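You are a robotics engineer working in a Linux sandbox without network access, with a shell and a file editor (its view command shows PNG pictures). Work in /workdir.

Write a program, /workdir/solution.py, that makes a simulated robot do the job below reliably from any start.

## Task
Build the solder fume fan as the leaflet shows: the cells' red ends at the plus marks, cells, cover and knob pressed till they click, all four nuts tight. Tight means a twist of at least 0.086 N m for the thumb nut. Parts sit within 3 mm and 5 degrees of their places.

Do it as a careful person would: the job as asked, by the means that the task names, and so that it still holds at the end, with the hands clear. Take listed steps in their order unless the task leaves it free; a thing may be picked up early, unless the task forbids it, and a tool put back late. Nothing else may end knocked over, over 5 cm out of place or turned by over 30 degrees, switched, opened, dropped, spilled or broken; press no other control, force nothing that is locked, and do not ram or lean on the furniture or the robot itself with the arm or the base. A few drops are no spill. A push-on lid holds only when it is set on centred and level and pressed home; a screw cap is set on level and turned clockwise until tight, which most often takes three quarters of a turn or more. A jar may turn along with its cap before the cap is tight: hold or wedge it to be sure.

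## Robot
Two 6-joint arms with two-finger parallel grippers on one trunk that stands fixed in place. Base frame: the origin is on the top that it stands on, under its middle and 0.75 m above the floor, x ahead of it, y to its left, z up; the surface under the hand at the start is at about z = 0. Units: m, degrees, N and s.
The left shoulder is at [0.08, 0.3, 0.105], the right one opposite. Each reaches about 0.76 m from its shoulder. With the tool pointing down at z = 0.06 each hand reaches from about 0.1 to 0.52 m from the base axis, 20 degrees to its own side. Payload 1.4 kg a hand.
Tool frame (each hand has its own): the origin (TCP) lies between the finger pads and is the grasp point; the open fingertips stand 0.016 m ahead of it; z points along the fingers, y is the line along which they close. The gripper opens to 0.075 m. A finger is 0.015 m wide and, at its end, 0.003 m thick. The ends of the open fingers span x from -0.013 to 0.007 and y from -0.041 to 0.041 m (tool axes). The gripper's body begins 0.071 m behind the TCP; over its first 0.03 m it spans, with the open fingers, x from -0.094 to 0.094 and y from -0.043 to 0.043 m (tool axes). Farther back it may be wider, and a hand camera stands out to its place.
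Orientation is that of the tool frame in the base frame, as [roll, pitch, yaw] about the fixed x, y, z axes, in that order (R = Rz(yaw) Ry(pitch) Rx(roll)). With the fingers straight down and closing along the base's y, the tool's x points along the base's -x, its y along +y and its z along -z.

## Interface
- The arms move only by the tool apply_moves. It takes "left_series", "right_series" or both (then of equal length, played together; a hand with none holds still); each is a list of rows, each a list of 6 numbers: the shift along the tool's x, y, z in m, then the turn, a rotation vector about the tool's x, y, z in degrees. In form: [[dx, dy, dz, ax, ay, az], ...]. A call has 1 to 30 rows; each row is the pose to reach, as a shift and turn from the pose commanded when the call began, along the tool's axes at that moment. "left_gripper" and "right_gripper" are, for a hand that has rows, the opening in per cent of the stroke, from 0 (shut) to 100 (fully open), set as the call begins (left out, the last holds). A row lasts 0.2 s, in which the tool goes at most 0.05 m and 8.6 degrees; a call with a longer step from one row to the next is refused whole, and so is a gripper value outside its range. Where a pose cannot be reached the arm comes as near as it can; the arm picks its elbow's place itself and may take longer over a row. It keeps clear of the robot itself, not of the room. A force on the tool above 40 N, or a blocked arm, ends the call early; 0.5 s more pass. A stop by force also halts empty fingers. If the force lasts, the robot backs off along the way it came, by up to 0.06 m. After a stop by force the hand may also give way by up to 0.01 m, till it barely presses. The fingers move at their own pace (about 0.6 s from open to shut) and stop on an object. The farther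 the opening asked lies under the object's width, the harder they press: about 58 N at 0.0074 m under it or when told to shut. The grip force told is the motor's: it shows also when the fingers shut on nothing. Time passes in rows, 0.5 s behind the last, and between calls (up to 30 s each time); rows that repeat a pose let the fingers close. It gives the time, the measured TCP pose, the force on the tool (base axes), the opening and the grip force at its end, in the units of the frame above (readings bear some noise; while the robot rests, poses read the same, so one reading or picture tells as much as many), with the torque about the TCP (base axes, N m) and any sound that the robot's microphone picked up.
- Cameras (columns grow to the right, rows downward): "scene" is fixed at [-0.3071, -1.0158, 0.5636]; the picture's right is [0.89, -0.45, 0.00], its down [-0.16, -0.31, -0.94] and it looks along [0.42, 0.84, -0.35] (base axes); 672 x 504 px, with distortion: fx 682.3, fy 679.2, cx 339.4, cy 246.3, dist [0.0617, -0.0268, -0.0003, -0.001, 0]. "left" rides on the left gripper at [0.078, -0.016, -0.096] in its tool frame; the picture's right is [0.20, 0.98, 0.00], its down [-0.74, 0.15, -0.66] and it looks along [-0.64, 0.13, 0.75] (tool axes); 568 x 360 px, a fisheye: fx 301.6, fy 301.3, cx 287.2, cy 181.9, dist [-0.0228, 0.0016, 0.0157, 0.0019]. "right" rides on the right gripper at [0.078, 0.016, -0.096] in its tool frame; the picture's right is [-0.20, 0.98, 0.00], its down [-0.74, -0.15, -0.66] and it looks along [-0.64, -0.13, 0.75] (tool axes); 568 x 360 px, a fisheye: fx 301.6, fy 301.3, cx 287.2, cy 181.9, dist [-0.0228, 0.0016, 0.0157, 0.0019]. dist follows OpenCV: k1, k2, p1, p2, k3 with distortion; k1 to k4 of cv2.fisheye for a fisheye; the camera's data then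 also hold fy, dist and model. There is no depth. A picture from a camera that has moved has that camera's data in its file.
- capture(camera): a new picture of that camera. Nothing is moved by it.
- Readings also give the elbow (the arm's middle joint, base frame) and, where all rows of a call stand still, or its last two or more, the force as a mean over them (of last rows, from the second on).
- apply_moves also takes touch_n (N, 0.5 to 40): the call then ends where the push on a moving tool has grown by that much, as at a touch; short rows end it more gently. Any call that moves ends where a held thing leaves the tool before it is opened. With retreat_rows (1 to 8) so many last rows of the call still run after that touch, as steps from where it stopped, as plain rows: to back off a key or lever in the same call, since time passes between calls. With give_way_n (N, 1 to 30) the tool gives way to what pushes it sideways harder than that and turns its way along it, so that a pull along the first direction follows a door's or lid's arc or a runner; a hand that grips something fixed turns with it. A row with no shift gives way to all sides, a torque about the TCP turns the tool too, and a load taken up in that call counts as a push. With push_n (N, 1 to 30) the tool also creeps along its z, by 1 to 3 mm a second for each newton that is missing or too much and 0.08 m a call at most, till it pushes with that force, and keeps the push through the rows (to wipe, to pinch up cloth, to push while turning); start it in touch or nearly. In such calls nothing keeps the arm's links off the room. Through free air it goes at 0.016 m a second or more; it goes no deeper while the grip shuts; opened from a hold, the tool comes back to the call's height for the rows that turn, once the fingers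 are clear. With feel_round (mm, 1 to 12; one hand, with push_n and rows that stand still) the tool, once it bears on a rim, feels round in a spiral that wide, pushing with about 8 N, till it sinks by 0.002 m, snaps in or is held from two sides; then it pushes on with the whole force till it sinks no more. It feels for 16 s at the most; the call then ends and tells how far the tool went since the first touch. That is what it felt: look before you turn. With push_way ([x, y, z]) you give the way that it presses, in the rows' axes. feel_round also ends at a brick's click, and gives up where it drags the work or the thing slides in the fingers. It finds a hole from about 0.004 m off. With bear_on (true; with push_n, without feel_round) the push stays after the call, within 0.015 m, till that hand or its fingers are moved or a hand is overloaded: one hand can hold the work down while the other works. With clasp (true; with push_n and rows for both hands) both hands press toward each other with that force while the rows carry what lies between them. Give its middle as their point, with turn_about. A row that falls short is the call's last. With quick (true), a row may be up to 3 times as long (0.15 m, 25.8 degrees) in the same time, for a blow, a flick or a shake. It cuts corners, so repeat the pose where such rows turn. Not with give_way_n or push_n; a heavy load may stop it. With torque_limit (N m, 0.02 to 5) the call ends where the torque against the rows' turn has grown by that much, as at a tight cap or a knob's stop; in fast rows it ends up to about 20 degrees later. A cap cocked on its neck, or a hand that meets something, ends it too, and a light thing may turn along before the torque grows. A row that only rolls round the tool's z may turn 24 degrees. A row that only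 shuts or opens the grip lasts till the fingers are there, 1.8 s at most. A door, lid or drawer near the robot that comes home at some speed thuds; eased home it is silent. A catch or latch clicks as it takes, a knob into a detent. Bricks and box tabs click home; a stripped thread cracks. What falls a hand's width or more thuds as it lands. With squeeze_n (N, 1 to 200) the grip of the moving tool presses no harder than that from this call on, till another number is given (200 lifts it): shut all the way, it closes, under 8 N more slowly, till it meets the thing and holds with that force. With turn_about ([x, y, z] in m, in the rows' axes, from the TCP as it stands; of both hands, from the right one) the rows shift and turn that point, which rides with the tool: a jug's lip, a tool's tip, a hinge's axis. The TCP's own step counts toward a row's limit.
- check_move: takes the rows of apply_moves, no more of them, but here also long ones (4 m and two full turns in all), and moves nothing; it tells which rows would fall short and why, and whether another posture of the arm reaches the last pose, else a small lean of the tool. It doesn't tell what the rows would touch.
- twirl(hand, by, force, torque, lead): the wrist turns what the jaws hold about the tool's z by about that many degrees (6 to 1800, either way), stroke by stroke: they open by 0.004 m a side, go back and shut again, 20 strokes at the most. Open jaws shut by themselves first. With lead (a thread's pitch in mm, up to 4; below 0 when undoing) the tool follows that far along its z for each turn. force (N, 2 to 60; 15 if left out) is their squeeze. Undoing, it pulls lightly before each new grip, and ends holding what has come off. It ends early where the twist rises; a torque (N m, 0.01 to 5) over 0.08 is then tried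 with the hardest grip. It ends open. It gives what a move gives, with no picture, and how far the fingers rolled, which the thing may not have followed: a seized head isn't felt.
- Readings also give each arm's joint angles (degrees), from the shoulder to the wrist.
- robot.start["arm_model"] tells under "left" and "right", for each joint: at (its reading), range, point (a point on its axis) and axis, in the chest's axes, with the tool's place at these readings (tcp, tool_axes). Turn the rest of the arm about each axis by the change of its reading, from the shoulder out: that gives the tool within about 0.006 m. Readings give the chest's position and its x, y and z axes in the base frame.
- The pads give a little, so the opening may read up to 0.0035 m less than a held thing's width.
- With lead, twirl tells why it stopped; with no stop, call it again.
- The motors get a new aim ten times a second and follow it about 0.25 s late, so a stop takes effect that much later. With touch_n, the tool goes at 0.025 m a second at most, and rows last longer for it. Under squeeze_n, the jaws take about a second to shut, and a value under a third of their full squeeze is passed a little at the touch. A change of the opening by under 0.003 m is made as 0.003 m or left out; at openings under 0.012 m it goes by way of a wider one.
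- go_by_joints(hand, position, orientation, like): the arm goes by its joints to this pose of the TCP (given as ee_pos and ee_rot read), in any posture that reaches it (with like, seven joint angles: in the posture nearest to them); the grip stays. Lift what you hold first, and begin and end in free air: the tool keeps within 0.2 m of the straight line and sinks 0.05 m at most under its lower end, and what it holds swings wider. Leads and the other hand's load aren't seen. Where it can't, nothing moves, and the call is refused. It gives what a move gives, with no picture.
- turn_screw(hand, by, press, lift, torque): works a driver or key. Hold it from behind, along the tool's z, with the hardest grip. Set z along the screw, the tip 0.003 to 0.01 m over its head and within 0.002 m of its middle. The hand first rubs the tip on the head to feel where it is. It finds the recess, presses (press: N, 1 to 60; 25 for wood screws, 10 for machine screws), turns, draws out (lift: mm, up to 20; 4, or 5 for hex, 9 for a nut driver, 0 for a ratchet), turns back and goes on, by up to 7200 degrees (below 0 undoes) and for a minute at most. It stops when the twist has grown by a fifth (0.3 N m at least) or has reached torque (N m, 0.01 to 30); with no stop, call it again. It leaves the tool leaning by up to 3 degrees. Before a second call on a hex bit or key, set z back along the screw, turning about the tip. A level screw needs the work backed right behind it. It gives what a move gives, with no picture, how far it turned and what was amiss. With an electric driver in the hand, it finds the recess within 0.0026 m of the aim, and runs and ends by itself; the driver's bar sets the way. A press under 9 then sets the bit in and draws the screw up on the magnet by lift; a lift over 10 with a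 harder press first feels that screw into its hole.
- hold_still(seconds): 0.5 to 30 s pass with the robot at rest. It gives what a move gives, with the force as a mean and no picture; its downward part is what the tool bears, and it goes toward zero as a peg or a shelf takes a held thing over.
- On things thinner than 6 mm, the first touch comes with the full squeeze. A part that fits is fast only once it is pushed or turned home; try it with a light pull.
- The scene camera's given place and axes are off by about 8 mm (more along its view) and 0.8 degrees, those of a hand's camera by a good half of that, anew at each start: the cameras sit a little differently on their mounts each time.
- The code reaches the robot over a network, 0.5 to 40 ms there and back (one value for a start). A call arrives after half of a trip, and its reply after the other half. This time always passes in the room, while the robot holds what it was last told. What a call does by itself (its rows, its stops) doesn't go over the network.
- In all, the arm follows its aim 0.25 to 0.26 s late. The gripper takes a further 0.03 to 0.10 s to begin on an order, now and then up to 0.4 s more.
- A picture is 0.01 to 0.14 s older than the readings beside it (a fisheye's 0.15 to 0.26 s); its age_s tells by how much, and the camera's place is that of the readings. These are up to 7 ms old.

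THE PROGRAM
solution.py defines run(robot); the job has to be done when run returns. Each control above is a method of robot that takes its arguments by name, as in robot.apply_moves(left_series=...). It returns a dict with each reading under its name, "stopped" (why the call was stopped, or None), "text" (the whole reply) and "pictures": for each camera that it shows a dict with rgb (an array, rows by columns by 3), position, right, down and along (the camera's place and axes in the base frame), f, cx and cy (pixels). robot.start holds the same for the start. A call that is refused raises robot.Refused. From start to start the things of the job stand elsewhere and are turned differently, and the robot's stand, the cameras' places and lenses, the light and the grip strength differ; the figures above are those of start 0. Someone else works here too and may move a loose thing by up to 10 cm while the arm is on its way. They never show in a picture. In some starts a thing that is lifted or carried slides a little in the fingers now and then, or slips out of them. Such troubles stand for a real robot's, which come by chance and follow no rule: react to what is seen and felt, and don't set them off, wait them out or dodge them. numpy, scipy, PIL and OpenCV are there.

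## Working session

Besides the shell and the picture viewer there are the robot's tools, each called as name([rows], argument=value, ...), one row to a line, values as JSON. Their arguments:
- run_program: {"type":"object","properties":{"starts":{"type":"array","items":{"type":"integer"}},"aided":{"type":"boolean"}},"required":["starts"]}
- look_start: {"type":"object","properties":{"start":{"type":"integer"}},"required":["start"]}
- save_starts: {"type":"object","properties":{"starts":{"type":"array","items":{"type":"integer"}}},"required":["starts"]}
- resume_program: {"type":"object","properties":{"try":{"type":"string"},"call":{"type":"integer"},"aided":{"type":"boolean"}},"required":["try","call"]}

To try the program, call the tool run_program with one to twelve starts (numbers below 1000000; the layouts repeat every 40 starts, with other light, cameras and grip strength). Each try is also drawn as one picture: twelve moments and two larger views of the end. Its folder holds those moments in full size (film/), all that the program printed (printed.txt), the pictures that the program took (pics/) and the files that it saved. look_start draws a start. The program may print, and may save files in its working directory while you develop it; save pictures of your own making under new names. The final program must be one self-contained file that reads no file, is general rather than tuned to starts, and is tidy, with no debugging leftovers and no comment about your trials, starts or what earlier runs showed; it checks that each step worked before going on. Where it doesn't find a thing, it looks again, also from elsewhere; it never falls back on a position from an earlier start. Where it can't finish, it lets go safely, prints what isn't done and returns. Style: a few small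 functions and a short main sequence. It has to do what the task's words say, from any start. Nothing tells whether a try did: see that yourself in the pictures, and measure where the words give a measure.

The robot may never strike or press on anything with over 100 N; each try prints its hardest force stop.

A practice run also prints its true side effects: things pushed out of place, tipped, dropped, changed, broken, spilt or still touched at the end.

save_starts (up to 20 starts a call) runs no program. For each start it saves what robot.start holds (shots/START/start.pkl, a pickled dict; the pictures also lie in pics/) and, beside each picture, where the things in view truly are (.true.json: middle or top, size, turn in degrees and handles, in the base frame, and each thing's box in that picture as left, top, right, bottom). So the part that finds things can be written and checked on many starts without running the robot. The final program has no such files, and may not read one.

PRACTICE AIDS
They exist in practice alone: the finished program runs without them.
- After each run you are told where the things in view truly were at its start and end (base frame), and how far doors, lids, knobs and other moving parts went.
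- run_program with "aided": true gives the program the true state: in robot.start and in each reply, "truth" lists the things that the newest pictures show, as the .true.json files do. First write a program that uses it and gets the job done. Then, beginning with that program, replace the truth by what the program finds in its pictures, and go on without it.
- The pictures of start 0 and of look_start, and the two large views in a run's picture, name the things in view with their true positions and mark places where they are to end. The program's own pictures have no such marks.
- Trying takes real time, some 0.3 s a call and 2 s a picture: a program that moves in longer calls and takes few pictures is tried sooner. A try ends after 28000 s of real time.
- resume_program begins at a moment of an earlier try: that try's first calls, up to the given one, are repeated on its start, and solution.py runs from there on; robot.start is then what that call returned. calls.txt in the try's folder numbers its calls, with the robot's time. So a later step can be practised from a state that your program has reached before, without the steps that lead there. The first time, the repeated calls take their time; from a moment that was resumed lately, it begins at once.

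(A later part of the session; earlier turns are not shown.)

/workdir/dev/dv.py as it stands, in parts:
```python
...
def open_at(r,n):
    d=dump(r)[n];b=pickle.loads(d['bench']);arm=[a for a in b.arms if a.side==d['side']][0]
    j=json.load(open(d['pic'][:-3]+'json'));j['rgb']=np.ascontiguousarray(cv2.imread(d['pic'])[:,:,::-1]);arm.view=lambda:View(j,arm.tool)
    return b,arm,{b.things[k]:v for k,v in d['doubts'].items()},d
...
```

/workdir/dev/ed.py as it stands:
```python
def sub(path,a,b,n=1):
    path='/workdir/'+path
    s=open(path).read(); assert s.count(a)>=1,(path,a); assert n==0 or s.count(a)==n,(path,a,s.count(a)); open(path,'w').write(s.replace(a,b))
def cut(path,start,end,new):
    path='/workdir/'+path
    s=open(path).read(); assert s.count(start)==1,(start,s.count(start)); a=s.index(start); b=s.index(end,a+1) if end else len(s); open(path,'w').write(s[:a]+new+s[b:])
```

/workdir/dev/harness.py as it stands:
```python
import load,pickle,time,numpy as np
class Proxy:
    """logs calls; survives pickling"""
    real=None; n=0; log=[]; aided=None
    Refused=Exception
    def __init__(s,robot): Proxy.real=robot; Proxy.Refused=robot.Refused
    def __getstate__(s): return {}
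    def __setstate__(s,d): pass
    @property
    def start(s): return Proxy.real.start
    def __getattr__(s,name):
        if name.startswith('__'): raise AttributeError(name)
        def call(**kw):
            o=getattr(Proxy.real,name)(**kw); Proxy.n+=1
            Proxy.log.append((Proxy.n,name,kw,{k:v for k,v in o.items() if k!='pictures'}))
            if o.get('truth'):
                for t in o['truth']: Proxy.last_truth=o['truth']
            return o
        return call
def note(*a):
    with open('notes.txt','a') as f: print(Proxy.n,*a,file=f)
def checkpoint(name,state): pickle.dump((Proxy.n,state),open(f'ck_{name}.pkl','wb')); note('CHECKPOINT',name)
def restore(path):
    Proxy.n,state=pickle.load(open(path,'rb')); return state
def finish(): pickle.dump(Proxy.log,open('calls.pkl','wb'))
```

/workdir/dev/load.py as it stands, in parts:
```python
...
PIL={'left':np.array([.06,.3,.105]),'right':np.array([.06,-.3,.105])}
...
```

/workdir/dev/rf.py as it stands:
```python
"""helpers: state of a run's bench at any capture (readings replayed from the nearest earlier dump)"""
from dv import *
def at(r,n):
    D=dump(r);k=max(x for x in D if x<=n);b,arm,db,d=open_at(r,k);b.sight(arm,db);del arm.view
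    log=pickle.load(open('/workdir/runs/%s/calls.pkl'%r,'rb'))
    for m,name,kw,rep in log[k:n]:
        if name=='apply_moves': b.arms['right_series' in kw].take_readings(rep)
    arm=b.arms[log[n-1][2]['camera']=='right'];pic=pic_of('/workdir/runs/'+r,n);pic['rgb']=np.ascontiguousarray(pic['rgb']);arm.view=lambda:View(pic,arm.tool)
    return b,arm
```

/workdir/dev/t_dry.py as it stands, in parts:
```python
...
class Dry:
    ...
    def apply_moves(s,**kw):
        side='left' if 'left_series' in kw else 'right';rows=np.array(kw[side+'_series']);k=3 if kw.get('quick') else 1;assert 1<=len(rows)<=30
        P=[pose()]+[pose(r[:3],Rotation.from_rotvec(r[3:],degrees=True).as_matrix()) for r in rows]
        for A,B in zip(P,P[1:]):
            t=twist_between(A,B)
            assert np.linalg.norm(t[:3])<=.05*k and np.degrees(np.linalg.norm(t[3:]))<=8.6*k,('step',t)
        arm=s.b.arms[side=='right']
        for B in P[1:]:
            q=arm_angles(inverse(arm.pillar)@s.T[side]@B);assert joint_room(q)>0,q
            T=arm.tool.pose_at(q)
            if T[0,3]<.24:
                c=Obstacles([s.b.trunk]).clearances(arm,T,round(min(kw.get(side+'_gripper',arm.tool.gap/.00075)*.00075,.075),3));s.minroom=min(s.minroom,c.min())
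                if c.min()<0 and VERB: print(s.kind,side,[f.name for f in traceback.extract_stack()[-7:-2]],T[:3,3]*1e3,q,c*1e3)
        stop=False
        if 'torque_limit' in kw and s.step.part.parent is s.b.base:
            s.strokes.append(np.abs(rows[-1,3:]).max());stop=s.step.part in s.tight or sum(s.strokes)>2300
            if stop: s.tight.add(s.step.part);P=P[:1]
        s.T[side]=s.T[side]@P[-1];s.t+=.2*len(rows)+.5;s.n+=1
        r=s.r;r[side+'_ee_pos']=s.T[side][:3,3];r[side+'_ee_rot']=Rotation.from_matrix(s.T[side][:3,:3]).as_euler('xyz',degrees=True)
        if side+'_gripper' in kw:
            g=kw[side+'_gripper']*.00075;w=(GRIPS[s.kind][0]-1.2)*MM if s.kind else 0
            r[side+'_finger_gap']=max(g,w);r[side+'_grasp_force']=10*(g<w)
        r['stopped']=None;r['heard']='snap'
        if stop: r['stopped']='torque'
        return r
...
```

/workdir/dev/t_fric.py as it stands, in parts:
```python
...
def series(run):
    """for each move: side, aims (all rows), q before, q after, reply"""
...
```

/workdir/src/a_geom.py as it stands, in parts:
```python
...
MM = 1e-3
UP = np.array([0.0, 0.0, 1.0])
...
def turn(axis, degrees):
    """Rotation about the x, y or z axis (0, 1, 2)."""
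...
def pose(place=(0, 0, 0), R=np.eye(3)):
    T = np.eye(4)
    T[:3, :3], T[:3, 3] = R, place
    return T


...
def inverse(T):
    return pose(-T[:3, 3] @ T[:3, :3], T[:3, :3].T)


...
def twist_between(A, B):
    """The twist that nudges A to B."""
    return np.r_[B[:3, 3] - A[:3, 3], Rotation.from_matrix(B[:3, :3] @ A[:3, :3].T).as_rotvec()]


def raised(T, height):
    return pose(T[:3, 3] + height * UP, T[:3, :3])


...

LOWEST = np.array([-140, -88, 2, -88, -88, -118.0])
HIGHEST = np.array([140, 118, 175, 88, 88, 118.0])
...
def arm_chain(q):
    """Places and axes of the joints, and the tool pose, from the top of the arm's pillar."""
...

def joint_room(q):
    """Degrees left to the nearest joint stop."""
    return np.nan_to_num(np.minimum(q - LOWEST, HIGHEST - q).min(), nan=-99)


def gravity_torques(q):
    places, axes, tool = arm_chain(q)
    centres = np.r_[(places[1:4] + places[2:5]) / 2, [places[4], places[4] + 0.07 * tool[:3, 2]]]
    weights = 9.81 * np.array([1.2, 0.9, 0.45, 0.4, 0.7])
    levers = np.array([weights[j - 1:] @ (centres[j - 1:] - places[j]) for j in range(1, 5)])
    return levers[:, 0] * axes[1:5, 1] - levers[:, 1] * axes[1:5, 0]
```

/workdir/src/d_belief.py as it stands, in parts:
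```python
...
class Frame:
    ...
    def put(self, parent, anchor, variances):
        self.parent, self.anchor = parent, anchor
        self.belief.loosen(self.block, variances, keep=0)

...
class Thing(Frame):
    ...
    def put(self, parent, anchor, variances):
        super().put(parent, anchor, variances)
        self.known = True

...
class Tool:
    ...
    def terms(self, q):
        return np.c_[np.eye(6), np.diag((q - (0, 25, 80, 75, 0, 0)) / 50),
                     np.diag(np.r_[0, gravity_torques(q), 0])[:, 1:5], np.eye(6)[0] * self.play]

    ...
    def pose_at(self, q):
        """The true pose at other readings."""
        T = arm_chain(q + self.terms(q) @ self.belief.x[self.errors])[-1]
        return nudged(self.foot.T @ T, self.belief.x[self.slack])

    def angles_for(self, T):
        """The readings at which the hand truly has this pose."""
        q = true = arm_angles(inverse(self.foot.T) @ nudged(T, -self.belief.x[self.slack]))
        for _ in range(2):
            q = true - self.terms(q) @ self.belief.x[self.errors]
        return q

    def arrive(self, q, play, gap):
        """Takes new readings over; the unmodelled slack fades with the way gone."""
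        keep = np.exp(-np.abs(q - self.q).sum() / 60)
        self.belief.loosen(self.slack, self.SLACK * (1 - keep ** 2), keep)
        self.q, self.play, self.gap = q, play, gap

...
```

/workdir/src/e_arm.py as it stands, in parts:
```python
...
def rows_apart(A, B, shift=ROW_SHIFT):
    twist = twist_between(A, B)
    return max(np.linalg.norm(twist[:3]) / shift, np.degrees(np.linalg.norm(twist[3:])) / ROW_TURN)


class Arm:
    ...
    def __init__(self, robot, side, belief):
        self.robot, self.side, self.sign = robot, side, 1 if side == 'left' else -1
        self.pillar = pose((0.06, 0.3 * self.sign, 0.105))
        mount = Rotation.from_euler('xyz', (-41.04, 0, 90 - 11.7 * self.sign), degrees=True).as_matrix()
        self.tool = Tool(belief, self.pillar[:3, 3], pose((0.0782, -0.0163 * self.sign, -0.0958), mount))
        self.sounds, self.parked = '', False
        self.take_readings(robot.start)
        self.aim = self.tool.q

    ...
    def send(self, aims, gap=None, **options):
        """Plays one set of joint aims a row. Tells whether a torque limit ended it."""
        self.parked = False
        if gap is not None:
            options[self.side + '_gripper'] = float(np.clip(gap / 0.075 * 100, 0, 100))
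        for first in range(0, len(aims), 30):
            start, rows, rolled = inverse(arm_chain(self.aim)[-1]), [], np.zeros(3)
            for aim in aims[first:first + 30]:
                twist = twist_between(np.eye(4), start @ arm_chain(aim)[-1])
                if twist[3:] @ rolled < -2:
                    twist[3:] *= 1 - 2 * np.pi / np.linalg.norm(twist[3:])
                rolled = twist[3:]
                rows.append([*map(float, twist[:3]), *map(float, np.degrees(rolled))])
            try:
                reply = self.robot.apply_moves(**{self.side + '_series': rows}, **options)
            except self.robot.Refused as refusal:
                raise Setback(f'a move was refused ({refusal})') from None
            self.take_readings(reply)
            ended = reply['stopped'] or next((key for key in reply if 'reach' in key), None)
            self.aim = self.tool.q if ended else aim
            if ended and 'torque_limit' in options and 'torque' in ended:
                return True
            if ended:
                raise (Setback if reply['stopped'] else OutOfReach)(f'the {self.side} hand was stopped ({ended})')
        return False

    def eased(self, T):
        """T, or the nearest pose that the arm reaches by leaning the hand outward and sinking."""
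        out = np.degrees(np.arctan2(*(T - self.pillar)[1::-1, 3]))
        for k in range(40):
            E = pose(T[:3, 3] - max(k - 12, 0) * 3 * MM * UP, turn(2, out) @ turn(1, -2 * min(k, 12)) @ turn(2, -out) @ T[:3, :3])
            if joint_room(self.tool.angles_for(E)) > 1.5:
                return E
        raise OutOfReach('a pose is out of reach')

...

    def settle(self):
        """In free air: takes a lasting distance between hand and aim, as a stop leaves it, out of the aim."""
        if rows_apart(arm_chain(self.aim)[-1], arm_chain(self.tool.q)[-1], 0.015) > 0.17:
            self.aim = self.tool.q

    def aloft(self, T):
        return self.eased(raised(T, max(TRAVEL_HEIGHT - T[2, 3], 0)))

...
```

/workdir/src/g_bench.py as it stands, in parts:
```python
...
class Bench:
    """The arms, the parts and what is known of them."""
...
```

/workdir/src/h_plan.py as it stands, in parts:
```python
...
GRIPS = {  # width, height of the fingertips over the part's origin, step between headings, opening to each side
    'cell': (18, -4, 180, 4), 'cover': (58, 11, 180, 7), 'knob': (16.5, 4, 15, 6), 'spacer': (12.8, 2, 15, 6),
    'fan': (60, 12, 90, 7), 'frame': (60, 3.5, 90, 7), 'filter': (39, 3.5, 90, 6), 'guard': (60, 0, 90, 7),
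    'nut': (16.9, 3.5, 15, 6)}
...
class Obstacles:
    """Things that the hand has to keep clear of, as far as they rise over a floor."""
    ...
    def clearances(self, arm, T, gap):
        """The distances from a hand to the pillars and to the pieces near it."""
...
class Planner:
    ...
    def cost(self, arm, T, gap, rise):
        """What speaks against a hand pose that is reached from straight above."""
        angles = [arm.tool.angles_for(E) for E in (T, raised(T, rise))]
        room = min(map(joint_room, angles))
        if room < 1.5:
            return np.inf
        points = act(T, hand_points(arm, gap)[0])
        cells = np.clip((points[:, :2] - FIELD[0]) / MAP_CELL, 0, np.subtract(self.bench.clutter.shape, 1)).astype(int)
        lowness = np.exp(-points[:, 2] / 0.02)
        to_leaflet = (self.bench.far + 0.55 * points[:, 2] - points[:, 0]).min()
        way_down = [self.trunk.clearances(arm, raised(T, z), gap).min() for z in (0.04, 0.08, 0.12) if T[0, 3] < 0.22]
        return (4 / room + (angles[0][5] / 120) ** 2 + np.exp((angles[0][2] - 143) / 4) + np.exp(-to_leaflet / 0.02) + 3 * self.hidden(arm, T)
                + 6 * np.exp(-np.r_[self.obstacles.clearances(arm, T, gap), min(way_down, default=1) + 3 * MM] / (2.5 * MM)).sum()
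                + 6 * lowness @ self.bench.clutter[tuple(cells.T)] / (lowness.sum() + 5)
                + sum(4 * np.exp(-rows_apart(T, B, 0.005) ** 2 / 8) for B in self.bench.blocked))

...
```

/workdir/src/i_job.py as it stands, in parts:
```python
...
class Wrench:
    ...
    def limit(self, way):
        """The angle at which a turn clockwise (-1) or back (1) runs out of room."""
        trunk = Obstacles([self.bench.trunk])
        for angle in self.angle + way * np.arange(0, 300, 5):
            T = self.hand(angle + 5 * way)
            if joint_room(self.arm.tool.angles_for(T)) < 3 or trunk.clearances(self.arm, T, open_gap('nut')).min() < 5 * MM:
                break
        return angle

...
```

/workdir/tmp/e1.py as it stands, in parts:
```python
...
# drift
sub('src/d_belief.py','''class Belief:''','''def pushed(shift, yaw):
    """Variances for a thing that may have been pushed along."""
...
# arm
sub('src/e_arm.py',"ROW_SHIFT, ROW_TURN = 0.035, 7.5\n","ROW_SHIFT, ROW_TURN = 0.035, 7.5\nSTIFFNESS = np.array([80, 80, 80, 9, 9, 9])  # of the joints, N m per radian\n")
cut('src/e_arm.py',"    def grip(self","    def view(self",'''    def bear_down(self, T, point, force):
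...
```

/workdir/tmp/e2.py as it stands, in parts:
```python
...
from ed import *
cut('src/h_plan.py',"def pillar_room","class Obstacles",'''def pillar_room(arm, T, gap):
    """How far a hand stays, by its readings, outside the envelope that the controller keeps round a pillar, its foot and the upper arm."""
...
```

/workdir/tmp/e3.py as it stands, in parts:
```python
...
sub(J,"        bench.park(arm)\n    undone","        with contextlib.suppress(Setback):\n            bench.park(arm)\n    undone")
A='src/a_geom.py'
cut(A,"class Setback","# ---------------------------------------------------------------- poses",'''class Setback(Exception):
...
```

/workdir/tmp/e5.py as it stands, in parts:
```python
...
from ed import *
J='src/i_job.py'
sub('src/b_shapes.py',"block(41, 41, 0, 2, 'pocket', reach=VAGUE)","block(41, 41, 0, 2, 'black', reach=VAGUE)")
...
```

```bash
cd /workdir/dev && cat > t.py <<'E'
from t_fric import *
S={m['n']:m for m in series('/workdir/runs/030_start14')}
for n in (243,245,313,315,316,318,320,322,328,330,331,332,334):
    m=S[n];A=arm_chain(m['aims'][-1])[-1];B=arm_chain(m['q'])[-1];t=twist_between(A,B);R=turn(2,m['q'][0])
    print(n,'aim',m['aims'][-1].round(0),'pos',t[:3]@R*1e3,'rot',np.degrees(t[3:])@R,'rows',len(m['aims'])-1,'t',m['rep']['t'],m['rep']['right_joint angles'],m['q'].round(1))
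print(S[330]['rep']['text'][:900]);print(S[330]['aims'].round(1))
E
python t.py | sed 's/  */ /g'| cut -c1-400
```

```text
243 aim [32. 58. 31. 78. 8. 43.] pos [ 3.8 0.83 -4.95] rot [-0.06 -0.94 0.16] rows 20 t 394.0 [32.2, 57.4, 0.0, 34.2, 74.9, 81.8, -42.6] [32.3 57.4 34.1 74.9 8.1 42.6]
245 aim [32. 50. 27. 80. 8. 43.] pos [17.08 -0.17 -3.16] rot [-0.01 -3.34 0.07] rows 5 t 397.5 [32.0, 50.0, 0.0, 29.2, 74.7, 82.0, -42.6] [32.1 50.2 28.7 75. 7.9 42.6]
313 aim [ 35. 50. 33. 79. -4. -24.] pos [ 6.22 -0.3 7.17] rot [-0.07 -2.23 -0.15] rows 18 t 545.9 [34.8, 48.7, 0.0, 33.6, 76.9, 94.0, 23.8] [ 34.8 48.9 33.2 77.2 -4. -23.9]
315 aim [ 35. 49. 30. 80. -4. -24.] pos [15.7 -0.72 10.54] rot [-0.28 -4.66 -0.19] rows 2 t 548.9 [34.8, 48.1, 0.0, 30.4, 76.2, 94.2, 23.8] [ 34.8 48.3 30.1 76.4 -4.2 -23.8]
316 aim [36. 56. 37. 81. 1. 82.] pos [13.38 -1.09 14.69] rot [-0.55 -4.56 -0.16] rows 22 t 553.8 [36.4, 54.2, 0.0, 37.9, 77.8, 89.1, -81.6] [36.4 54.2 37.7 77.9 0.9 81.6]
318 aim [36. 60. 38. 81. 2. 82.] pos [19.79 -1.03 13.64] rot [-0.15 -5.74 -0.26] rows 5 t 555.5 [36.2, 58.2, 0.0, 38.1, 77.3, 88.0, -82.1] [36.2 58.2 38.1 77.2 2. 82. ]
320 aim [36. 59. 42. 78. 2. 81.] pos [11.21 -0.57 13.74] rot [-0.33 -3.13 0.42] rows 6 t 557.4 [36.2, 58.6, 0.0, 40.0, 77.5, 88.1, -81.6] [36.2 58.7 39.8 77.6 2. 81.6]
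322 aim [36. 61. 38. 80. 2. 81.] pos [19.54 -0.6 15.35] rot [-0.31 -5.43 0.09] rows 4 t 558.8 [36.1, 60.0, 0.0, 37.1, 76.7, 88.0, -80.6] [36.1 60.1 36.9 76.8 1.9 80.6]
328 aim [36. 59. 42. 78. 2. 79.] pos [ 8.89 -0.11 13.09] rot [-0.39 -3.05 0.57] rows 4 t 563.5 [36.3, 57.5, 0.0, 42.0, 76.5, 88.1, -79.8] [36.3 57.5 42.1 76.4 1.8 79.8]
330 aim [36. 50. 32. 87. 1. 80.] pos [37.6 -0.99 22.55] rot [ -0.07 -10.87 -0.25] rows 6 t 566.9 [36.3, 48.3, 0.0, 32.2, 77.0, 88.9, -79.6] [36.3 48.5 31.7 77.3 1.1 79.6]
331 aim [ 26. 50. 42. 83. 1. -105.] pos [18.97 -0.31 14.15] rot [-0.05 -5.72 0.05] rows 30 t 573.5 [25.9, 49.2, 0.0, 42.1, 79.0, 88.5, 104.5] [ 25.9 49.2 42. 79. 1.4 -104.5]
332 aim [ 26. 52. 46. 81. 1. -105.] pos [ 8.1 0.82 12.64] rot [ 0.11 -3.01 0.22] rows 4 t 574.8 [26.1, 51.0, 0.0, 45.9, 79.3, 88.7, 104.5] [ 26.1 51. 46. 79.3 1.3 -104.5]
334 aim [ 26. 50. 56. 71. 1. -104.] pos [ 0.93 -0.9 10.41] rot [-0.02 -0.99 -0.04] rows 5 t 576.4 [26.0, 49.0, 0.0, 55.8, 71.8, 88.8, 104.1] [ 26. 48.9 55.8 71.8 1.2 -104.1]
t: 566.9
left_ee_pos: [0.2798, 0.378, 0.1625]
left_ee_rot: [178.2, 3.8, -163.8]
left_ft_force: [1.1, -0.3, -0.5]
left_torque: [0.03, 0.0, -0.02]
left_finger_gap: 0.0745
left_grasp_force: 0.0
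left_joint angles: [-18.0, -1.9, 0.0, 97.4, 80.6, 91.7, -1.8]
left_elbow: [0.0711, 0.303, 0.3689]
right_ee_pos: [0.514, -0.0166, 0.1544]
right_ee_rot: [-158.1, 5.0, -63.0]
right_ft_force: [-10.6, -7.9, -9.0]
right_torque: [0.74, -0.99, -0.01]
right_finger_gap: 0.0252
right_grasp_force: 0.1
right_joint angles: [36.3, 48.3, 0.0, 32.2, 77.0, 88.9, -79.6]
right_elbow: [0.2348, -0.172, 0.2811]
right joints allow a turn about the tool's z of: [0.0, -30.0]
chest position: [0.0002, 0.0001, 0.105]
chest axes: [[1.0, 0.0, 0.0], [0.0, 1.0, 0.0], [0.0, 0.0, 1.0]]
stops so far: 2, the hardest at 40 N
[[36.2 59.1 41.9 78. 2.2 79.4]
 [36.2 57.8 42.2 78.2 2.1 79.4]
 [36.2 55.3 42.3 78.8 2. 79.4]
 [36.3 52.3 41. 80.5 1.7 79.5]
 [36.3 50.4 37.8 82.9 1.5 79.6]
 [36.3 49.8 34.4 85.2 1.3 79.7]
 [36.3 49.8 32.1 86.6 1.3 79.7]]
```

```bash
cd /workdir/dev && cat > t.py <<'E'
from rf import *
for r,ns in (('030_start14',(240,244,319,335)),('030_start16',(402,404))):
  for n in ns:
    b,arm,db,d=open_at(r,n);t=arm.tool
    print(r,n,arm.side,t.q.round(1),'err',t.terms(t.q)@b.belief.x[t.errors],'foot',np.degrees(b.belief.x[t.foot.block][3:]),'off',b.belief.x[t.errors][:6])
st=pickle.load(open('/workdir/runs/030_start14/start.pkl','rb'));print([(j['range']) for j in st['arm_model']['right']['joints']] if 'joints' in st['arm_model']['right'] else st['arm_model']['right'])
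from t_fric import series
for run in sorted(glob.glob('/workdir/runs/029*')+glob.glob('/workdir/runs/030*')):
    S=series(run)
    for s in PIL:
        w=np.array([np.r_[m['q'],m['q'][3]-m['aims'][-1][3]] for m in S if m['side']==s and m['q'][3]>74]);w=w[~np.isnan(w).any(1)]
        k=w[:,3].argmax();print(run[-11:],s[0],'max wrist',w[k].round(1),' blocked:',[tuple(x[[1,2,3,6]].round().astype(int).tolist()) for x in w if x[6]<-2][:4])
E
python t.py | sed 's/  */ /g'| cut -c1-250
```

```text
030_start14 240 left [-63.3 21.7 85.2 69.2 0.2 21.1] err [-0.66 0.46 0.19 3.89 -1.04 -0.82] foot [0.03 0.09 0. ] off [-0.45 0.05 -0.1 3.81 -1.04 -0.81]
030_start14 244 right [32.3 57.4 34.1 74.9 8.1 42.6] err [-0.26 0.95 0.01 5.58 -0.56 2.05] foot [-0.32 -0.54 -0. ] off [-0.17 0.51 -0.53 5.26 -0.47 2.04]
030_start14 319 right [36.2 58.2 38.1 77.2 2. 82. ] err [-0.06 1.06 -0.34 5.74 -0.52 1.97] foot [-0.28 -0.53 -0. ] off [-0.06 0.72 -0.64 5.63 -0.5 1.96]
030_start14 335 right [ 26. 48.9 55.8 71.8 1.2 -104.1] err [-0.09 1.04 -0.27 5.64 -0.52 1.95] foot [-0.28 -0.52 -0. ] off [-0.05 0.78 -0.56 5.57 -0.51 1.96]
030_start16 402 left [-39.5 53.8 37.4 83.5 -0.3 -98.2] err [ 0.8 0.65 0.1 3.12 0.46 -1.02] foot [-0.2 0.06 0.01] off [ 0.84 0.01 -0.06 2.99 0.46 -1.08]
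030_start16 404 left [-40.1 53.8 44.2 81.1 -0.7 -98.4] err [ 0.74 0.69 0.06 3.01 0.47 -1.01] foot [-0.21 0.06 0.01] off [ 0.75 0.03 -0.14 2.99 0.46 -1.04]
{'at': [0.32, 25.9, 0.0, 73.56, 81.69, 89.91, 0.39], 'range': [[-148.0, 173.0], [-88.0, 118.0], [0.0, 0.0], [2.0, 175.0], [-88.0, 88.0], [2.0, 178.0], [-118.0, 118.0]], 'point': [[0.06, -0.3, -0.0409], [0.08, -0.2999, 0.0], [0.08, -0.2999, 0.0], [0.1
/029_start1 l max wrist [-46.6 -16. 110.2 85.8 -0.4 -28. 0. ] blocked: []
/029_start1 r max wrist [60.4 36.5 53.4 85.9 2.4 10.6 -0.4] blocked: []
029_start10 l max wrist [-46.6 -16. 110.1 85.2 -0.5 -28. -0.6] blocked: [(25, 71, 80, -5), (39, 47, 81, -6), (39, 47, 81, -5), (-35, 125, 80, -2)]
029_start10 r max wrist [ 46.4 -16.1 110.3 85.6 0.5 28.1 -0.2] blocked: []
029_start11 l max wrist [-46.3 -15.9 110.2 85.8 -0.4 -28.1 0. ] blocked: []
029_start11 r max wrist [ 61.3 -36.3 131.2 87. -12.6 30.8 9.1] blocked: []
/029_start4 l max wrist [-46.5 -15.8 110. 85.9 -0.5 -28.1 0.1] blocked: []
/029_start4 r max wrist [21.9 39.2 48.5 86.2 9.4 51.9 0.1] blocked: []
/029_start6 l max wrist [-57.3 35.5 54.8 86.3 0.8 -30.2 0.1] blocked: []
/029_start6 r max wrist [33.3 29.9 64.4 85.9 1.5 11. -0.3] blocked: []
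/029_start7 l max wrist [18. -0.1 97.5 87.7 -1.2 -4.5 0.2] blocked: []
/029_start7 r max wrist [ 53.5 -20.6 112.4 87.7 -1.4 36. 1.5] blocked: [(20, 86, 77, -3), (22, 81, 82, -3)]
/029_start8 l max wrist [-46. -16. 110.3 85.8 -0.8 -28.6 0. ] blocked: []
/029_start8 r max wrist [-16.6 1.1 96. 87.2 0.6 3.2 -0.3] blocked: []
/029_start9 l max wrist [-46.6 -15.9 110. 85.9 -0.4 -27.9 0.1] blocked: []
/029_start9 r max wrist [ 46.6 -16.3 110.3 85.6 0.4 28. -0.2] blocked: []
030_start12 l max wrist [-46.3 -15.6 110.1 85.7 -0.6 -27.9 -0.1] blocked: []
030_start12 r max wrist [ 17.3 -27.1 124.1 86.1 7.6 -13.8 -0.1] blocked: []
030_start13 l max wrist [-46.5 -16.1 110.1 85.8 -0.5 -28.1 0. ] blocked: []
030_start13 r max wrist [ 74.2 45.6 36.5 85.9 -0.6 -15.7 -0.1] blocked: []
030_start14 l max wrist [-46.4 -15.9 110.3 85.6 -0.4 -28.1 -0.2] blocked: []
030_start14 r max wrist [ 46.6 -15.7 110.2 85.7 0.6 27.8 -0. ] blocked: [(47, 36, 79, -6), (47, 32, 76, -5), (43, 41, 81, -4), (57, 34, 75, -3)]
030_start15 l max wrist [-46.5 -16.1 110.2 85.4 -0.5 -28.2 -0.3] blocked: []
030_start15 r max wrist [-35.7 -41.8 129.7 86.7 18.7 5.6 0.2] blocked: []
030_start16 l max wrist [-46.4 -15.9 110. 85.6 -0.5 -28.3 -0.2] blocked: [(54, 37, 83, -3), (61, 26, 79, -2)]
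030_start16 r max wrist [ 38. 33.1 60.4 86.5 2.3 -38.5 0.3] blocked: []
/030_start3 l max wrist [-47.9 -16.4 110.7 86.5 0.3 -35.7 0. ] blocked: []
/030_start3 r max wrist [ 0.4 1.7 102.5 87.3 -6.4 -55.8 2.4] blocked: []
```

```bash
cd /workdir && ls runs/030_start14 runs/030_start14/film; ls runs/030_start14/pics | head -5; grep -n "^33[01]\b\|^ *33[01] " runs/030_start14/calls.txt | cut -c1-200; python - <<'E'
import cv2,glob,numpy as np
fs=sorted(glob.glob('/workdir/runs/030_start14/film/*'));print([f.split('/')[-1] for f in fs],cv2.imread(fs[0]).shape)
E
```

```text
runs/030_start14:
calls.pkl
calls.txt
ck_0.pkl
ck_1.pkl
ck_2.pkl
ck_3.pkl
ck_4.pkl
ck_5.pkl
ck_6.pkl
ck_7.pkl
film
film.png
notes.txt
pics
printed.txt
solution.py
src.txt
start.pkl

runs/030_start14/film:
00_0s.png
01_27s.png
02_53s.png
03_113s.png
04_142s.png
05_180s.png
06_229s.png
07_289s.png
08_359s.png
09_469s.png
10_585s.png
11_711s.png
000_left.json
000_left.png
000_right.json
000_right.png
000_scene.json
330:330 566.9 s apply_moves
331:331 573.5 s apply_moves
['00_0s.png', '01_27s.png', '02_53s.png', '03_113s.png', '04_142s.png', '05_180s.png', '06_229s.png', '07_289s.png', '08_359s.png', '09_469s.png', '10_585s.png', '11_711s.png'] (400, 640, 3)
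```

```bash
cd /workdir && python - <<'E'
import cv2,glob,numpy as np
a=cv2.imread('/workdir/runs/030_start14/pics/000_scene.png');b=cv2.imread('/workdir/runs/030_start14/film/10_585s.png');b=cv2.resize(b,(806,504))
cv2.imwrite('/workdir/tmp/a.png',np.hstack([a,b]))
E
cd dev; python t_fric.py 030_start14 1 32 | grep " r q" | sed 's/  */ /g'; python t_fric.py 030_start14 60 240 | grep " r q" | awk '{gsub(/[][]/," ");print}' | awk '$7>76 && $6<70' | sed 's/  */ /g'
```

```text
19 r q [ 0. 26. 71. 84. 0. -0.] daim [-0. 0.3 -3.2 2.89 -0. 0. ] dq [ 0.12 0.01 -2.89 2.18 -0. -0.02] e [ 0.12 -0.3 0.31 -0.72 -0. -0.02] [-8.5 -0.5 -4.8] 
20 r q [-0. 4. 98. 79. 0. -0.] daim [ -0.18 -23.03 27.68 -5.73 -0.11 0.4 ] dq [ -0.45 -22.01 26.87 -4.56 -0. 0.35] e [-0.15 0.73 -0.5 0.45 0.1 -0.07] [ 1.8 -0.2 1.4] 
22 r q [26. 14. 84. 76. -0. -6.] daim [ 25.51 11.37 -13.94 -2.66 -0.16 -5.8 ] dq [ 25.77 10.4 -13.29 -3.12 -0.24 -5.75] e [ 0.11 -0.25 0.15 -0.01 0.02 -0.01] [-0.1 -0.8 -0.5] 
24 r q [ 48. 16. 83. 73. -5. -38.] daim [ 22.32 1.08 -0.83 -3.44 -5.46 -31.77] dq [ 22.24 1.28 -1.03 -3.26 -5.3 -31.7 ] e [ 0.04 -0.05 -0.05 0.17 0.18 0.06] [-0.2 -1.1 -0.2] 
26 r q [ 42. -14. 111. 83. 0. -57.] daim [ -6.18 -29.28 27.43 10.14 6.16 -19.15] dq [ -6.26 -29.24 27.66 9.73 5.91 -19. ] e [-0.04 -0.01 0.19 -0.23 -0.07 0.2 ] [1.2 0. 0.2] 
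28 r q [ 47. -16. 110. 86. 1. 28.] daim [ 4.69 -2.38 -0.6 2.94 0.05 85.06] dq [ 4.87 -2.04 -0.73 3.13 0.11 84.34] e [ 0.13 0.33 0.06 -0.04 -0.01 -0.52] [-0.2 -0.7 -0.8] 
30 r q [ 74. -10. 110. 80. 1. 46.] daim [27.94 6.05 -0.33 -6.08 0.19 17.24] dq [27.37 5.65 -0.29 -5.82 0.42 18.03] e [-0.44 -0.07 0.1 0.23 0.21 0.27] [-0.1 -1.3 -0.5] 
32 r q [48. 9. 92. 78. 1. 83.] daim [-26.91 19.69 -18.17 -1.26 -0.18 36.96] dq [-26.37 19.33 -17.92 -1.63 -0.35 36.66] e [ 0.1 -0.43 0.35 -0.14 0.04 -0.03] [-0.9 -1. -0.8] 
113 r q 69. 35. 52. 84. 2. 21. daim -0.13 1.4 -11.41 9.86 -0.14 0.02 dq -0.23 1.22 -12.4 9.8 0.02 0.16 e -0.09 -0.29 -0.01 -0.57 0.05 0.12 0. -0.6 -0.7 
114 r q 43. 52. 41. 79. 2. 59. daim -26.78 17.25 -11.81 -3.84 0.31 38.86 dq -26.61 17.35 -11.36 -5.08 0.29 38.65 e 0.09 -0.18 0.43 -1.81 0.03 -0.1 1.5 2.6 0.8 
116 r q 43. 47. 36. 79. 1. 60. daim 0.08 -5.64 -6.3 3.82 -0.7 -0.16 dq -0.08 -5.82 -5.19 -0.06 -0.52 0.11 e -0.07 -0.37 1.54 -5.69 0.21 0.16 -2.4 -2.3 -4.5 
117 r q 38. 46. 37. 78. 4. 10. daim -5.16 -1.86 5.01 -7.58 3.44 -49.49 dq -5.09 -0.37 1.69 -0.97 3.16 -49.48 e -0.01 1.12 -1.78 0.92 -0.08 0.18 5.6 4.3 3.7 
120 r q 42. 54. 40. 77. -8. 106. daim 4.02 7.48 6.67 -4.22 -12.47 96.28 dq 4.1 7.13 8.34 0.05 -12.33 95.94 e 0.08 -0.62 1.33 -0.84 0.03 -0.21 4.5 4.5 2.3 
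133 r q 41. 47. 38. 79. -8. 110. daim 0.22 -4.33 -10.53 8.32 -0.86 -0.16 dq -0.07 -4.45 -9.34 7.25 -0.47 -0.07 e -0.17 -0.36 1.17 -1.18 0.27 0.22 4.4 3.9 2.5 
165 r q 43. 43. 41. 81. 0. 16. daim 0.12 -3.27 -15.06 12.27 -0.66 0. dq 0.01 -3.5 -14.41 8.7 -0.52 0.03 e -0.03 -0.59 1.26 -4.01 0.09 -0.03 3.1 2. -0.3 
```

View /workdir/tmp/a.png

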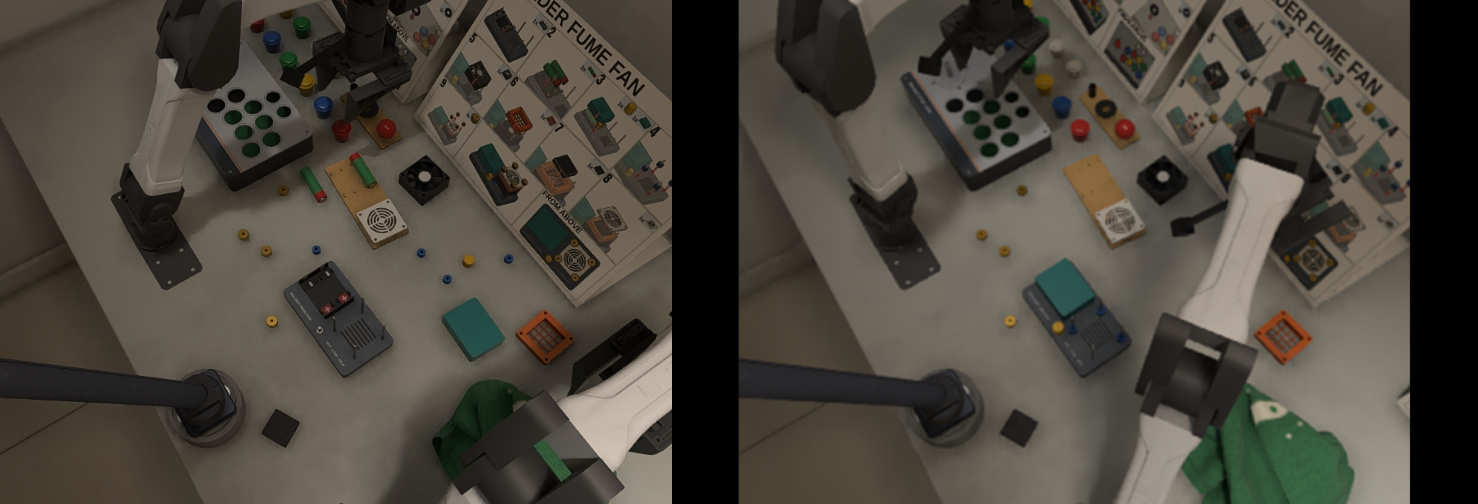

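```bash
cd /workdir/dev && cat > p1.py <<'E'
from ed import *
cut('src/a_geom.py','def joint_room(q):','def gravity_torques','')
sub('src/a_geom.py','LOWEST = np.array([-140, -88, 2, -88, -88, -118.0])','LOWEST = np.array([-140, -88, 32, -88, -88, -118.0])')
sub('src/d_belief.py','''    def arrive(self, q, play, gap):''','''    def room(self, q):
        """Degrees left to the nearest joint stop. The wrist's comes nearer as the elbow straightens."""
        wrist = 72 + q[2] / 3 - q[3] - self.belief.x[self.errors][3]
        return np.nan_to_num(np.r_[q - LOWEST, HIGHEST - q, wrist].min(), nan=-99)

    def arrive(self, q, play, gap):''')
sub('src/e_arm.py','joint_room(self.tool.angles_for(E))','self.tool.room(self.tool.angles_for(E))')
sub('src/h_plan.py','min(map(joint_room, angles))','min(map(arm.tool.room, angles))')
sub('src/i_job.py','joint_room(self.arm.tool.angles_for(T))','self.arm.tool.room(self.arm.tool.angles_for(T))')
sub('src/e_arm.py',"self.sounds, self.parked = '', False","self.sounds, self.parked, self.was_stopped = '', False, False")
sub('src/e_arm.py',"""            self.aim = self.tool.q if ended else aim
""","""            self.aim = self.tool.q if ended else aim
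            self.was_stopped |= bool(ended)
""")
cut('src/e_arm.py','    def settle(self):','    def aloft','''    def settle(self):
        """In free air: takes a lasting distance between hand and aim, as a stop may leave it, out of the aim."""
        if self.was_stopped and rows_apart(arm_chain(self.aim)[-1], arm_chain(self.tool.q)[-1], 0.015) > 0.2:
            self.aim = self.tool.q
        self.was_stopped = False

''')
sub('dev/t_dry.py','assert joint_room(q)>0,q','assert arm.tool.room(q)>-3,q')
E
python p1.py; cat > t_corner.py <<'E'
from load import *
b=Bench(FakeRobot);b.trunk.put(None,pose(),np.zeros(6));O=Obstacles([b.trunk])
def tilted(kind,place,heading,lean,side,dx=0):
    return pose(place)@pose((0,0,(GRIPS[kind][1]+.08*abs(lean)+.1*abs(side))*MM),turn(2,heading)@turn(0,side)@turn(1,180-lean))@pose(-FINGER_TIP*MM*UP)
for kind,place in (('spacer',(.127,-.289,0)),('nut',(.108,.22,0))):
  arm=b.arms[place[1]<0]
  for side in (0,10,20,30):
    R=[]
    for heading in range(-180,180,10):
        for lean in range(-35,36,5):
          for sg in {side,-side}:
            T=tilted(kind,place,heading,lean,sg);q=arm.tool.angles_for(T)
            if arm.tool.room(q)<2: continue
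            g=(GRIPS[kind][0]+8)*MM;c=O.clearances(arm,T,g);R.append((min(c.min(),.02),heading,lean,sg,c[-1],q,min(O.clearances(arm,T@pose((0,0,-z)),g).min() for z in (.02,.04,.08)),min(O.clearances(arm,raised(T,z),g).min() for z in (.02,.04,.08,.12))))
    for r in sorted(R,key=lambda r:-r[0])[:4]: print(kind,'clear %.1f head %d lean %d side %d ctl %.1f'%(r[0]*1e3,*r[1:4],r[4]*1e3),r[5].round(),'axis %.1f up %.1f'%(r[6]*1e3,r[7]*1e3))
E
python t_corner.py; ../dev/nt.sh 030_start15 228 250 200 | head
```

```text
spacer clear 2.7 head -30 lean -30 side 0 ctl 2.7 [-16.   3. 141.  66.   7. -12.] axis 6.4 up -2.7
spacer clear 2.7 head -30 lean -25 side 0 ctl 2.7 [-16.  -3. 144.  65.   6. -13.] axis 4.8 up -2.8
spacer clear 2.4 head -30 lean -35 side 0 ctl 2.4 [-17.   9. 139.  67.   7. -11.] axis 7.8 up -2.6
spacer clear 2.0 head -20 lean -35 side 0 ctl 2.0 [-10.  10. 138.  68.   5.  -8.] axis 8.8 up -1.1
spacer clear 6.5 head 0 lean -35 side -10 ctl 6.5 [  9.  12. 136.  69.  -3. -13.] axis 14.4 up 2.7
spacer clear 6.3 head 0 lean -30 side -10 ctl 6.8 [ 10.   7. 138.  67.  -3. -14.] axis 12.8 up 2.6
spacer clear 5.3 head -10 lean -25 side -10 ctl 5.3 [  5.   1. 141.  66.  -2. -18.] axis 9.7 up 0.6
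spacer clear 5.0 head -10 lean -30 side -10 ctl 5.0 [  4.   6. 138.  67.  -2. -17.] axis 11.2 up 0.6
spacer clear 8.2 head 20 lean -35 side -20 ctl 8.2 [ 28.  14. 136.  70. -11. -18.] axis 14.9 up 2.5
spacer clear 7.5 head 10 lean -30 side -20 ctl 7.5 [ 23.   9. 138.  69. -10. -21.] axis 13.5 up 4.1
spacer clear 7.3 head 10 lean -35 side -20 ctl 7.3 [ 21.  14. 135.  70.  -9. -21.] axis 15.2 up 4.2
spacer clear 7.2 head 10 lean -25 side -20 ctl 7.8 [ 25.   4. 140.  67. -11. -22.] axis 11.9 up 4.0
spacer clear 8.2 head 20 lean -20 side -30 ctl 8.2 [ 41.   2. 142.  67. -18. -31.] axis 9.8 up 2.0
spacer clear 8.1 head 20 lean -25 side -30 ctl 8.1 [ 38.   7. 140.  69. -17. -30.] axis 11.4 up 2.0
spacer clear 7.9 head 20 lean -30 side -30 ctl 7.9 [ 36.  12. 137.  70. -16. -29.] axis 13.1 up 2.2
spacer clear 7.8 head 20 lean -15 side -30 ctl 7.8 [ 44.  -3. 144.  66. -19. -32.] axis 8.1 up 2.0
nut clear -0.5 head 0 lean -5 side 0 ctl -0.5 [-36. -26. 150.  60.  -3.  36.] axis 1.4 up -0.4
nut clear -0.6 head 0 lean 0 side 0 ctl -0.6 [-41. -32. 151.  60.  -1.  41.] axis -0.6 up -0.6
nut clear -0.7 head 0 lean -10 side 0 ctl -0.7 [-33. -20. 148.  61.  -6.  32.] axis 3.0 up -0.5
nut clear -0.8 head 0 lean -35 side 0 ctl -0.8 [-23.  10. 138.  66. -13.  19.] axis 10.5 up -0.5
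nut clear -0.5 head 0 lean -15 side -10 ctl -0.5 [-20. -18. 149.  60. -15.  18.] axis 3.2 up -0.3
nut clear -0.7 head 0 lean -20 side -10 ctl -0.7 [-19. -11. 147.  61. -16.  15.] axis 6.3 up -0.5
nut clear -0.7 head 0 lean -35 side -10 ctl -0.7 [-17.   8. 140.  65. -18.   9.] axis 11.0 up -0.4
nut clear -0.8 head 0 lean -25 side -10 ctl -0.8 [-18.  -4. 144.  62. -17.  13.] axis 7.9 up -0.6
nut clear -1.1 head 0 lean -35 side 20 ctl -1.1 [-33.  16. 132.  72.  -5.  37.] axis 10.5 up -0.9
nut clear -1.4 head 0 lean -30 side 20 ctl -1.4 [-35.  12. 134.  71.  -3.  40.] axis 8.8 up -1.1
nut clear -1.5 head 0 lean -25 side 20 ctl -1.5 [-38.   8. 135.  70.  -1.  42.] axis 7.1 up -1.3
nut clear -1.6 head 0 lean -20 side 20 ctl -1.6 [-41.   3. 137.  69.   0.  45.] axis 5.4 up -1.4
nut clear -1.3 head 0 lean -35 side 30 ctl -1.3 [-37.  21. 129.  76.  -1.  46.] axis 10.5 up -1.0
nut clear -1.6 head 0 lean -30 side 30 ctl -1.6 [-40.  18. 130.  75.   0.  48.] axis 8.8 up -1.3
nut clear -1.8 head 0 lean -25 side 30 ctl -1.8 [-43.  14. 131.  74.   2.  50.] axis 7.0 up -1.5
nut clear -1.9 head 0 lean -20 side 30 ctl -1.9 [-46.  11. 133.  73.   4.  53.] axis 5.3 up -1.7
229 enter r f0.84 spacer 0.94/31 in[-0.6 -0.2 -0.2|-0.0 -0.9 -0.0] b0.78/311 lastmiss[-0.8 0.2 -0.0|0.0 -0.0 0.0]
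231 enter r f0.83 spacer 0.95/31 in[-0.6 -0.2 -0.2|-0.0 -0.9 -0.0] b0.77/310 lastmiss[0.8 0.6 -0.0|0.0 -0.0 0.0]
232 t374 move 50.0 h 53.9 [0.4, -1.1, 1.8] gap 10.9
233 t376 move 32.0 h 31.3 [1.0, 0.6, 0.7] gap 12.1
234 t378 move 14.0 h 14.6 [0.1, -0.1, 1.3] gap 12.1
235 t380 move -4.0 h -0.7 [0.4, 0.0, 4.7] gap 12.1
236 t381 move -2.7 h -0.5 [-0.3, 0.3, 2.3] gap 12.1
237 t383 grip 17.8 -> 18.0 0N
239 finish r f0.72 b0.80/355 spacer 0.80/37 on[ 16.9 -17. 16. ] y-45 t0.9 
239 STEP 7 spacer cpu 66 rss 293
```

```bash
cd /workdir/dev && cat > t.py <<'E'
from load import *
import harness
for f in sorted(glob.glob('/workdir/runs/0[23]*/ck_2.pkl')):
    try: n,b,st=pickle.load(open(f,'rb'))
    except Exception as e: print(f,e);continue
    out=[]
    for a in b.arms:
        q=np.array([0,0,141,66,0,0.]);q[0]=-25*a.sign;t=a.tool
        Tt=t.pose_at(q);Tr=a.pillar@arm_chain(q)[-1];d=(Tr[:3,3]-(inverse(b.trunk.T)@Tt)[:3,3])*1e3
        out.append('%s d%.1f read-true %s'%(a.side[0],b.belief.x[t.errors][3],d.round()))
    print(f.split('/')[-2],*out)
E
python t.py | sed 's/  */ /g'
```

```text
027_start0 l d0.4 read-true [-11. 6. -0.] r d-2.7 read-true [9. 3. 4.]
027_start15 l d0.7 read-true [-13. -2. -1.] r d0.9 read-true [ 2. 5. -1.]
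027_start18 l d2.9 read-true [-12. -2. -4.] r d0.8 read-true [ 1. 8. -5.]
027_start2 l d1.9 read-true [ 3. -6. -3.] r d4.0 read-true [-11. 4. -8.]
027_start24 l d0.5 read-true [-5. 3. -1.] r d-3.5 read-true [ 8. -1. 5.]
027_start3 l d-1.0 read-true [-12. 9. 2.] r d-2.1 read-true [12. 5. 3.]
027_start37 l d-3.2 read-true [-9. 5. 6.] r d1.5 read-true [-0. 7. 0.]
027_start5 l d-0.2 read-true [-2. -5. 1.] r d0.5 read-true [-7. -1. -1.]
029_start1 l d0.1 read-true [-4. 2. 1.] r d-1.2 read-true [-2. 3. 0.]
029_start10 l d7.8 read-true [-11. -8. -16.] r d-1.6 read-true [ 1. -1. 3.]
029_start11 l d2.1 read-true [-4. -1. -3.] r d-3.1 read-true [-1. 2. 5.]
029_start4 l d0.6 read-true [-8. 2. -1.] r d-2.4 read-true [6. 2. 5.]
029_start6 l d1.8 read-true [-3. -4. -3.] r d-0.3 read-true [-7. 0. 2.]
029_start7 l d-4.6 read-true [-8. 8. 10.] r d-3.4 read-true [13. 2. 5.]
029_start8 l d-2.7 read-true [-8. 7. 5.] r d-5.7 read-true [16. 3. 9.]
029_start9 l d4.0 read-true [-6. -6. -7.] r d-0.6 read-true [-1. -2. 1.]
030_start12 l d0.1 read-true [-8. -3. -1.] r d-1.9 read-true [2. 3. 2.]
030_start13 l d-0.5 read-true [-0. -4. 1.] r d2.0 read-true [-10. 5. -3.]
030_start14 l d4.0 read-true [-8. -6. -8.] r d3.8 read-true [-6. 10. -8.]
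030_start15 l d0.8 read-true [ 2. -9. -1.] r d0.7 read-true [-14. -3. -1.]
030_start16 l d3.0 read-true [-1. -9. -4.] r d-0.7 read-true [-9. -3. 2.]
030_start3 l d-1.1 read-true [-11. 8. 2.] r d-2.7 read-true [15. 7. 2.]
```

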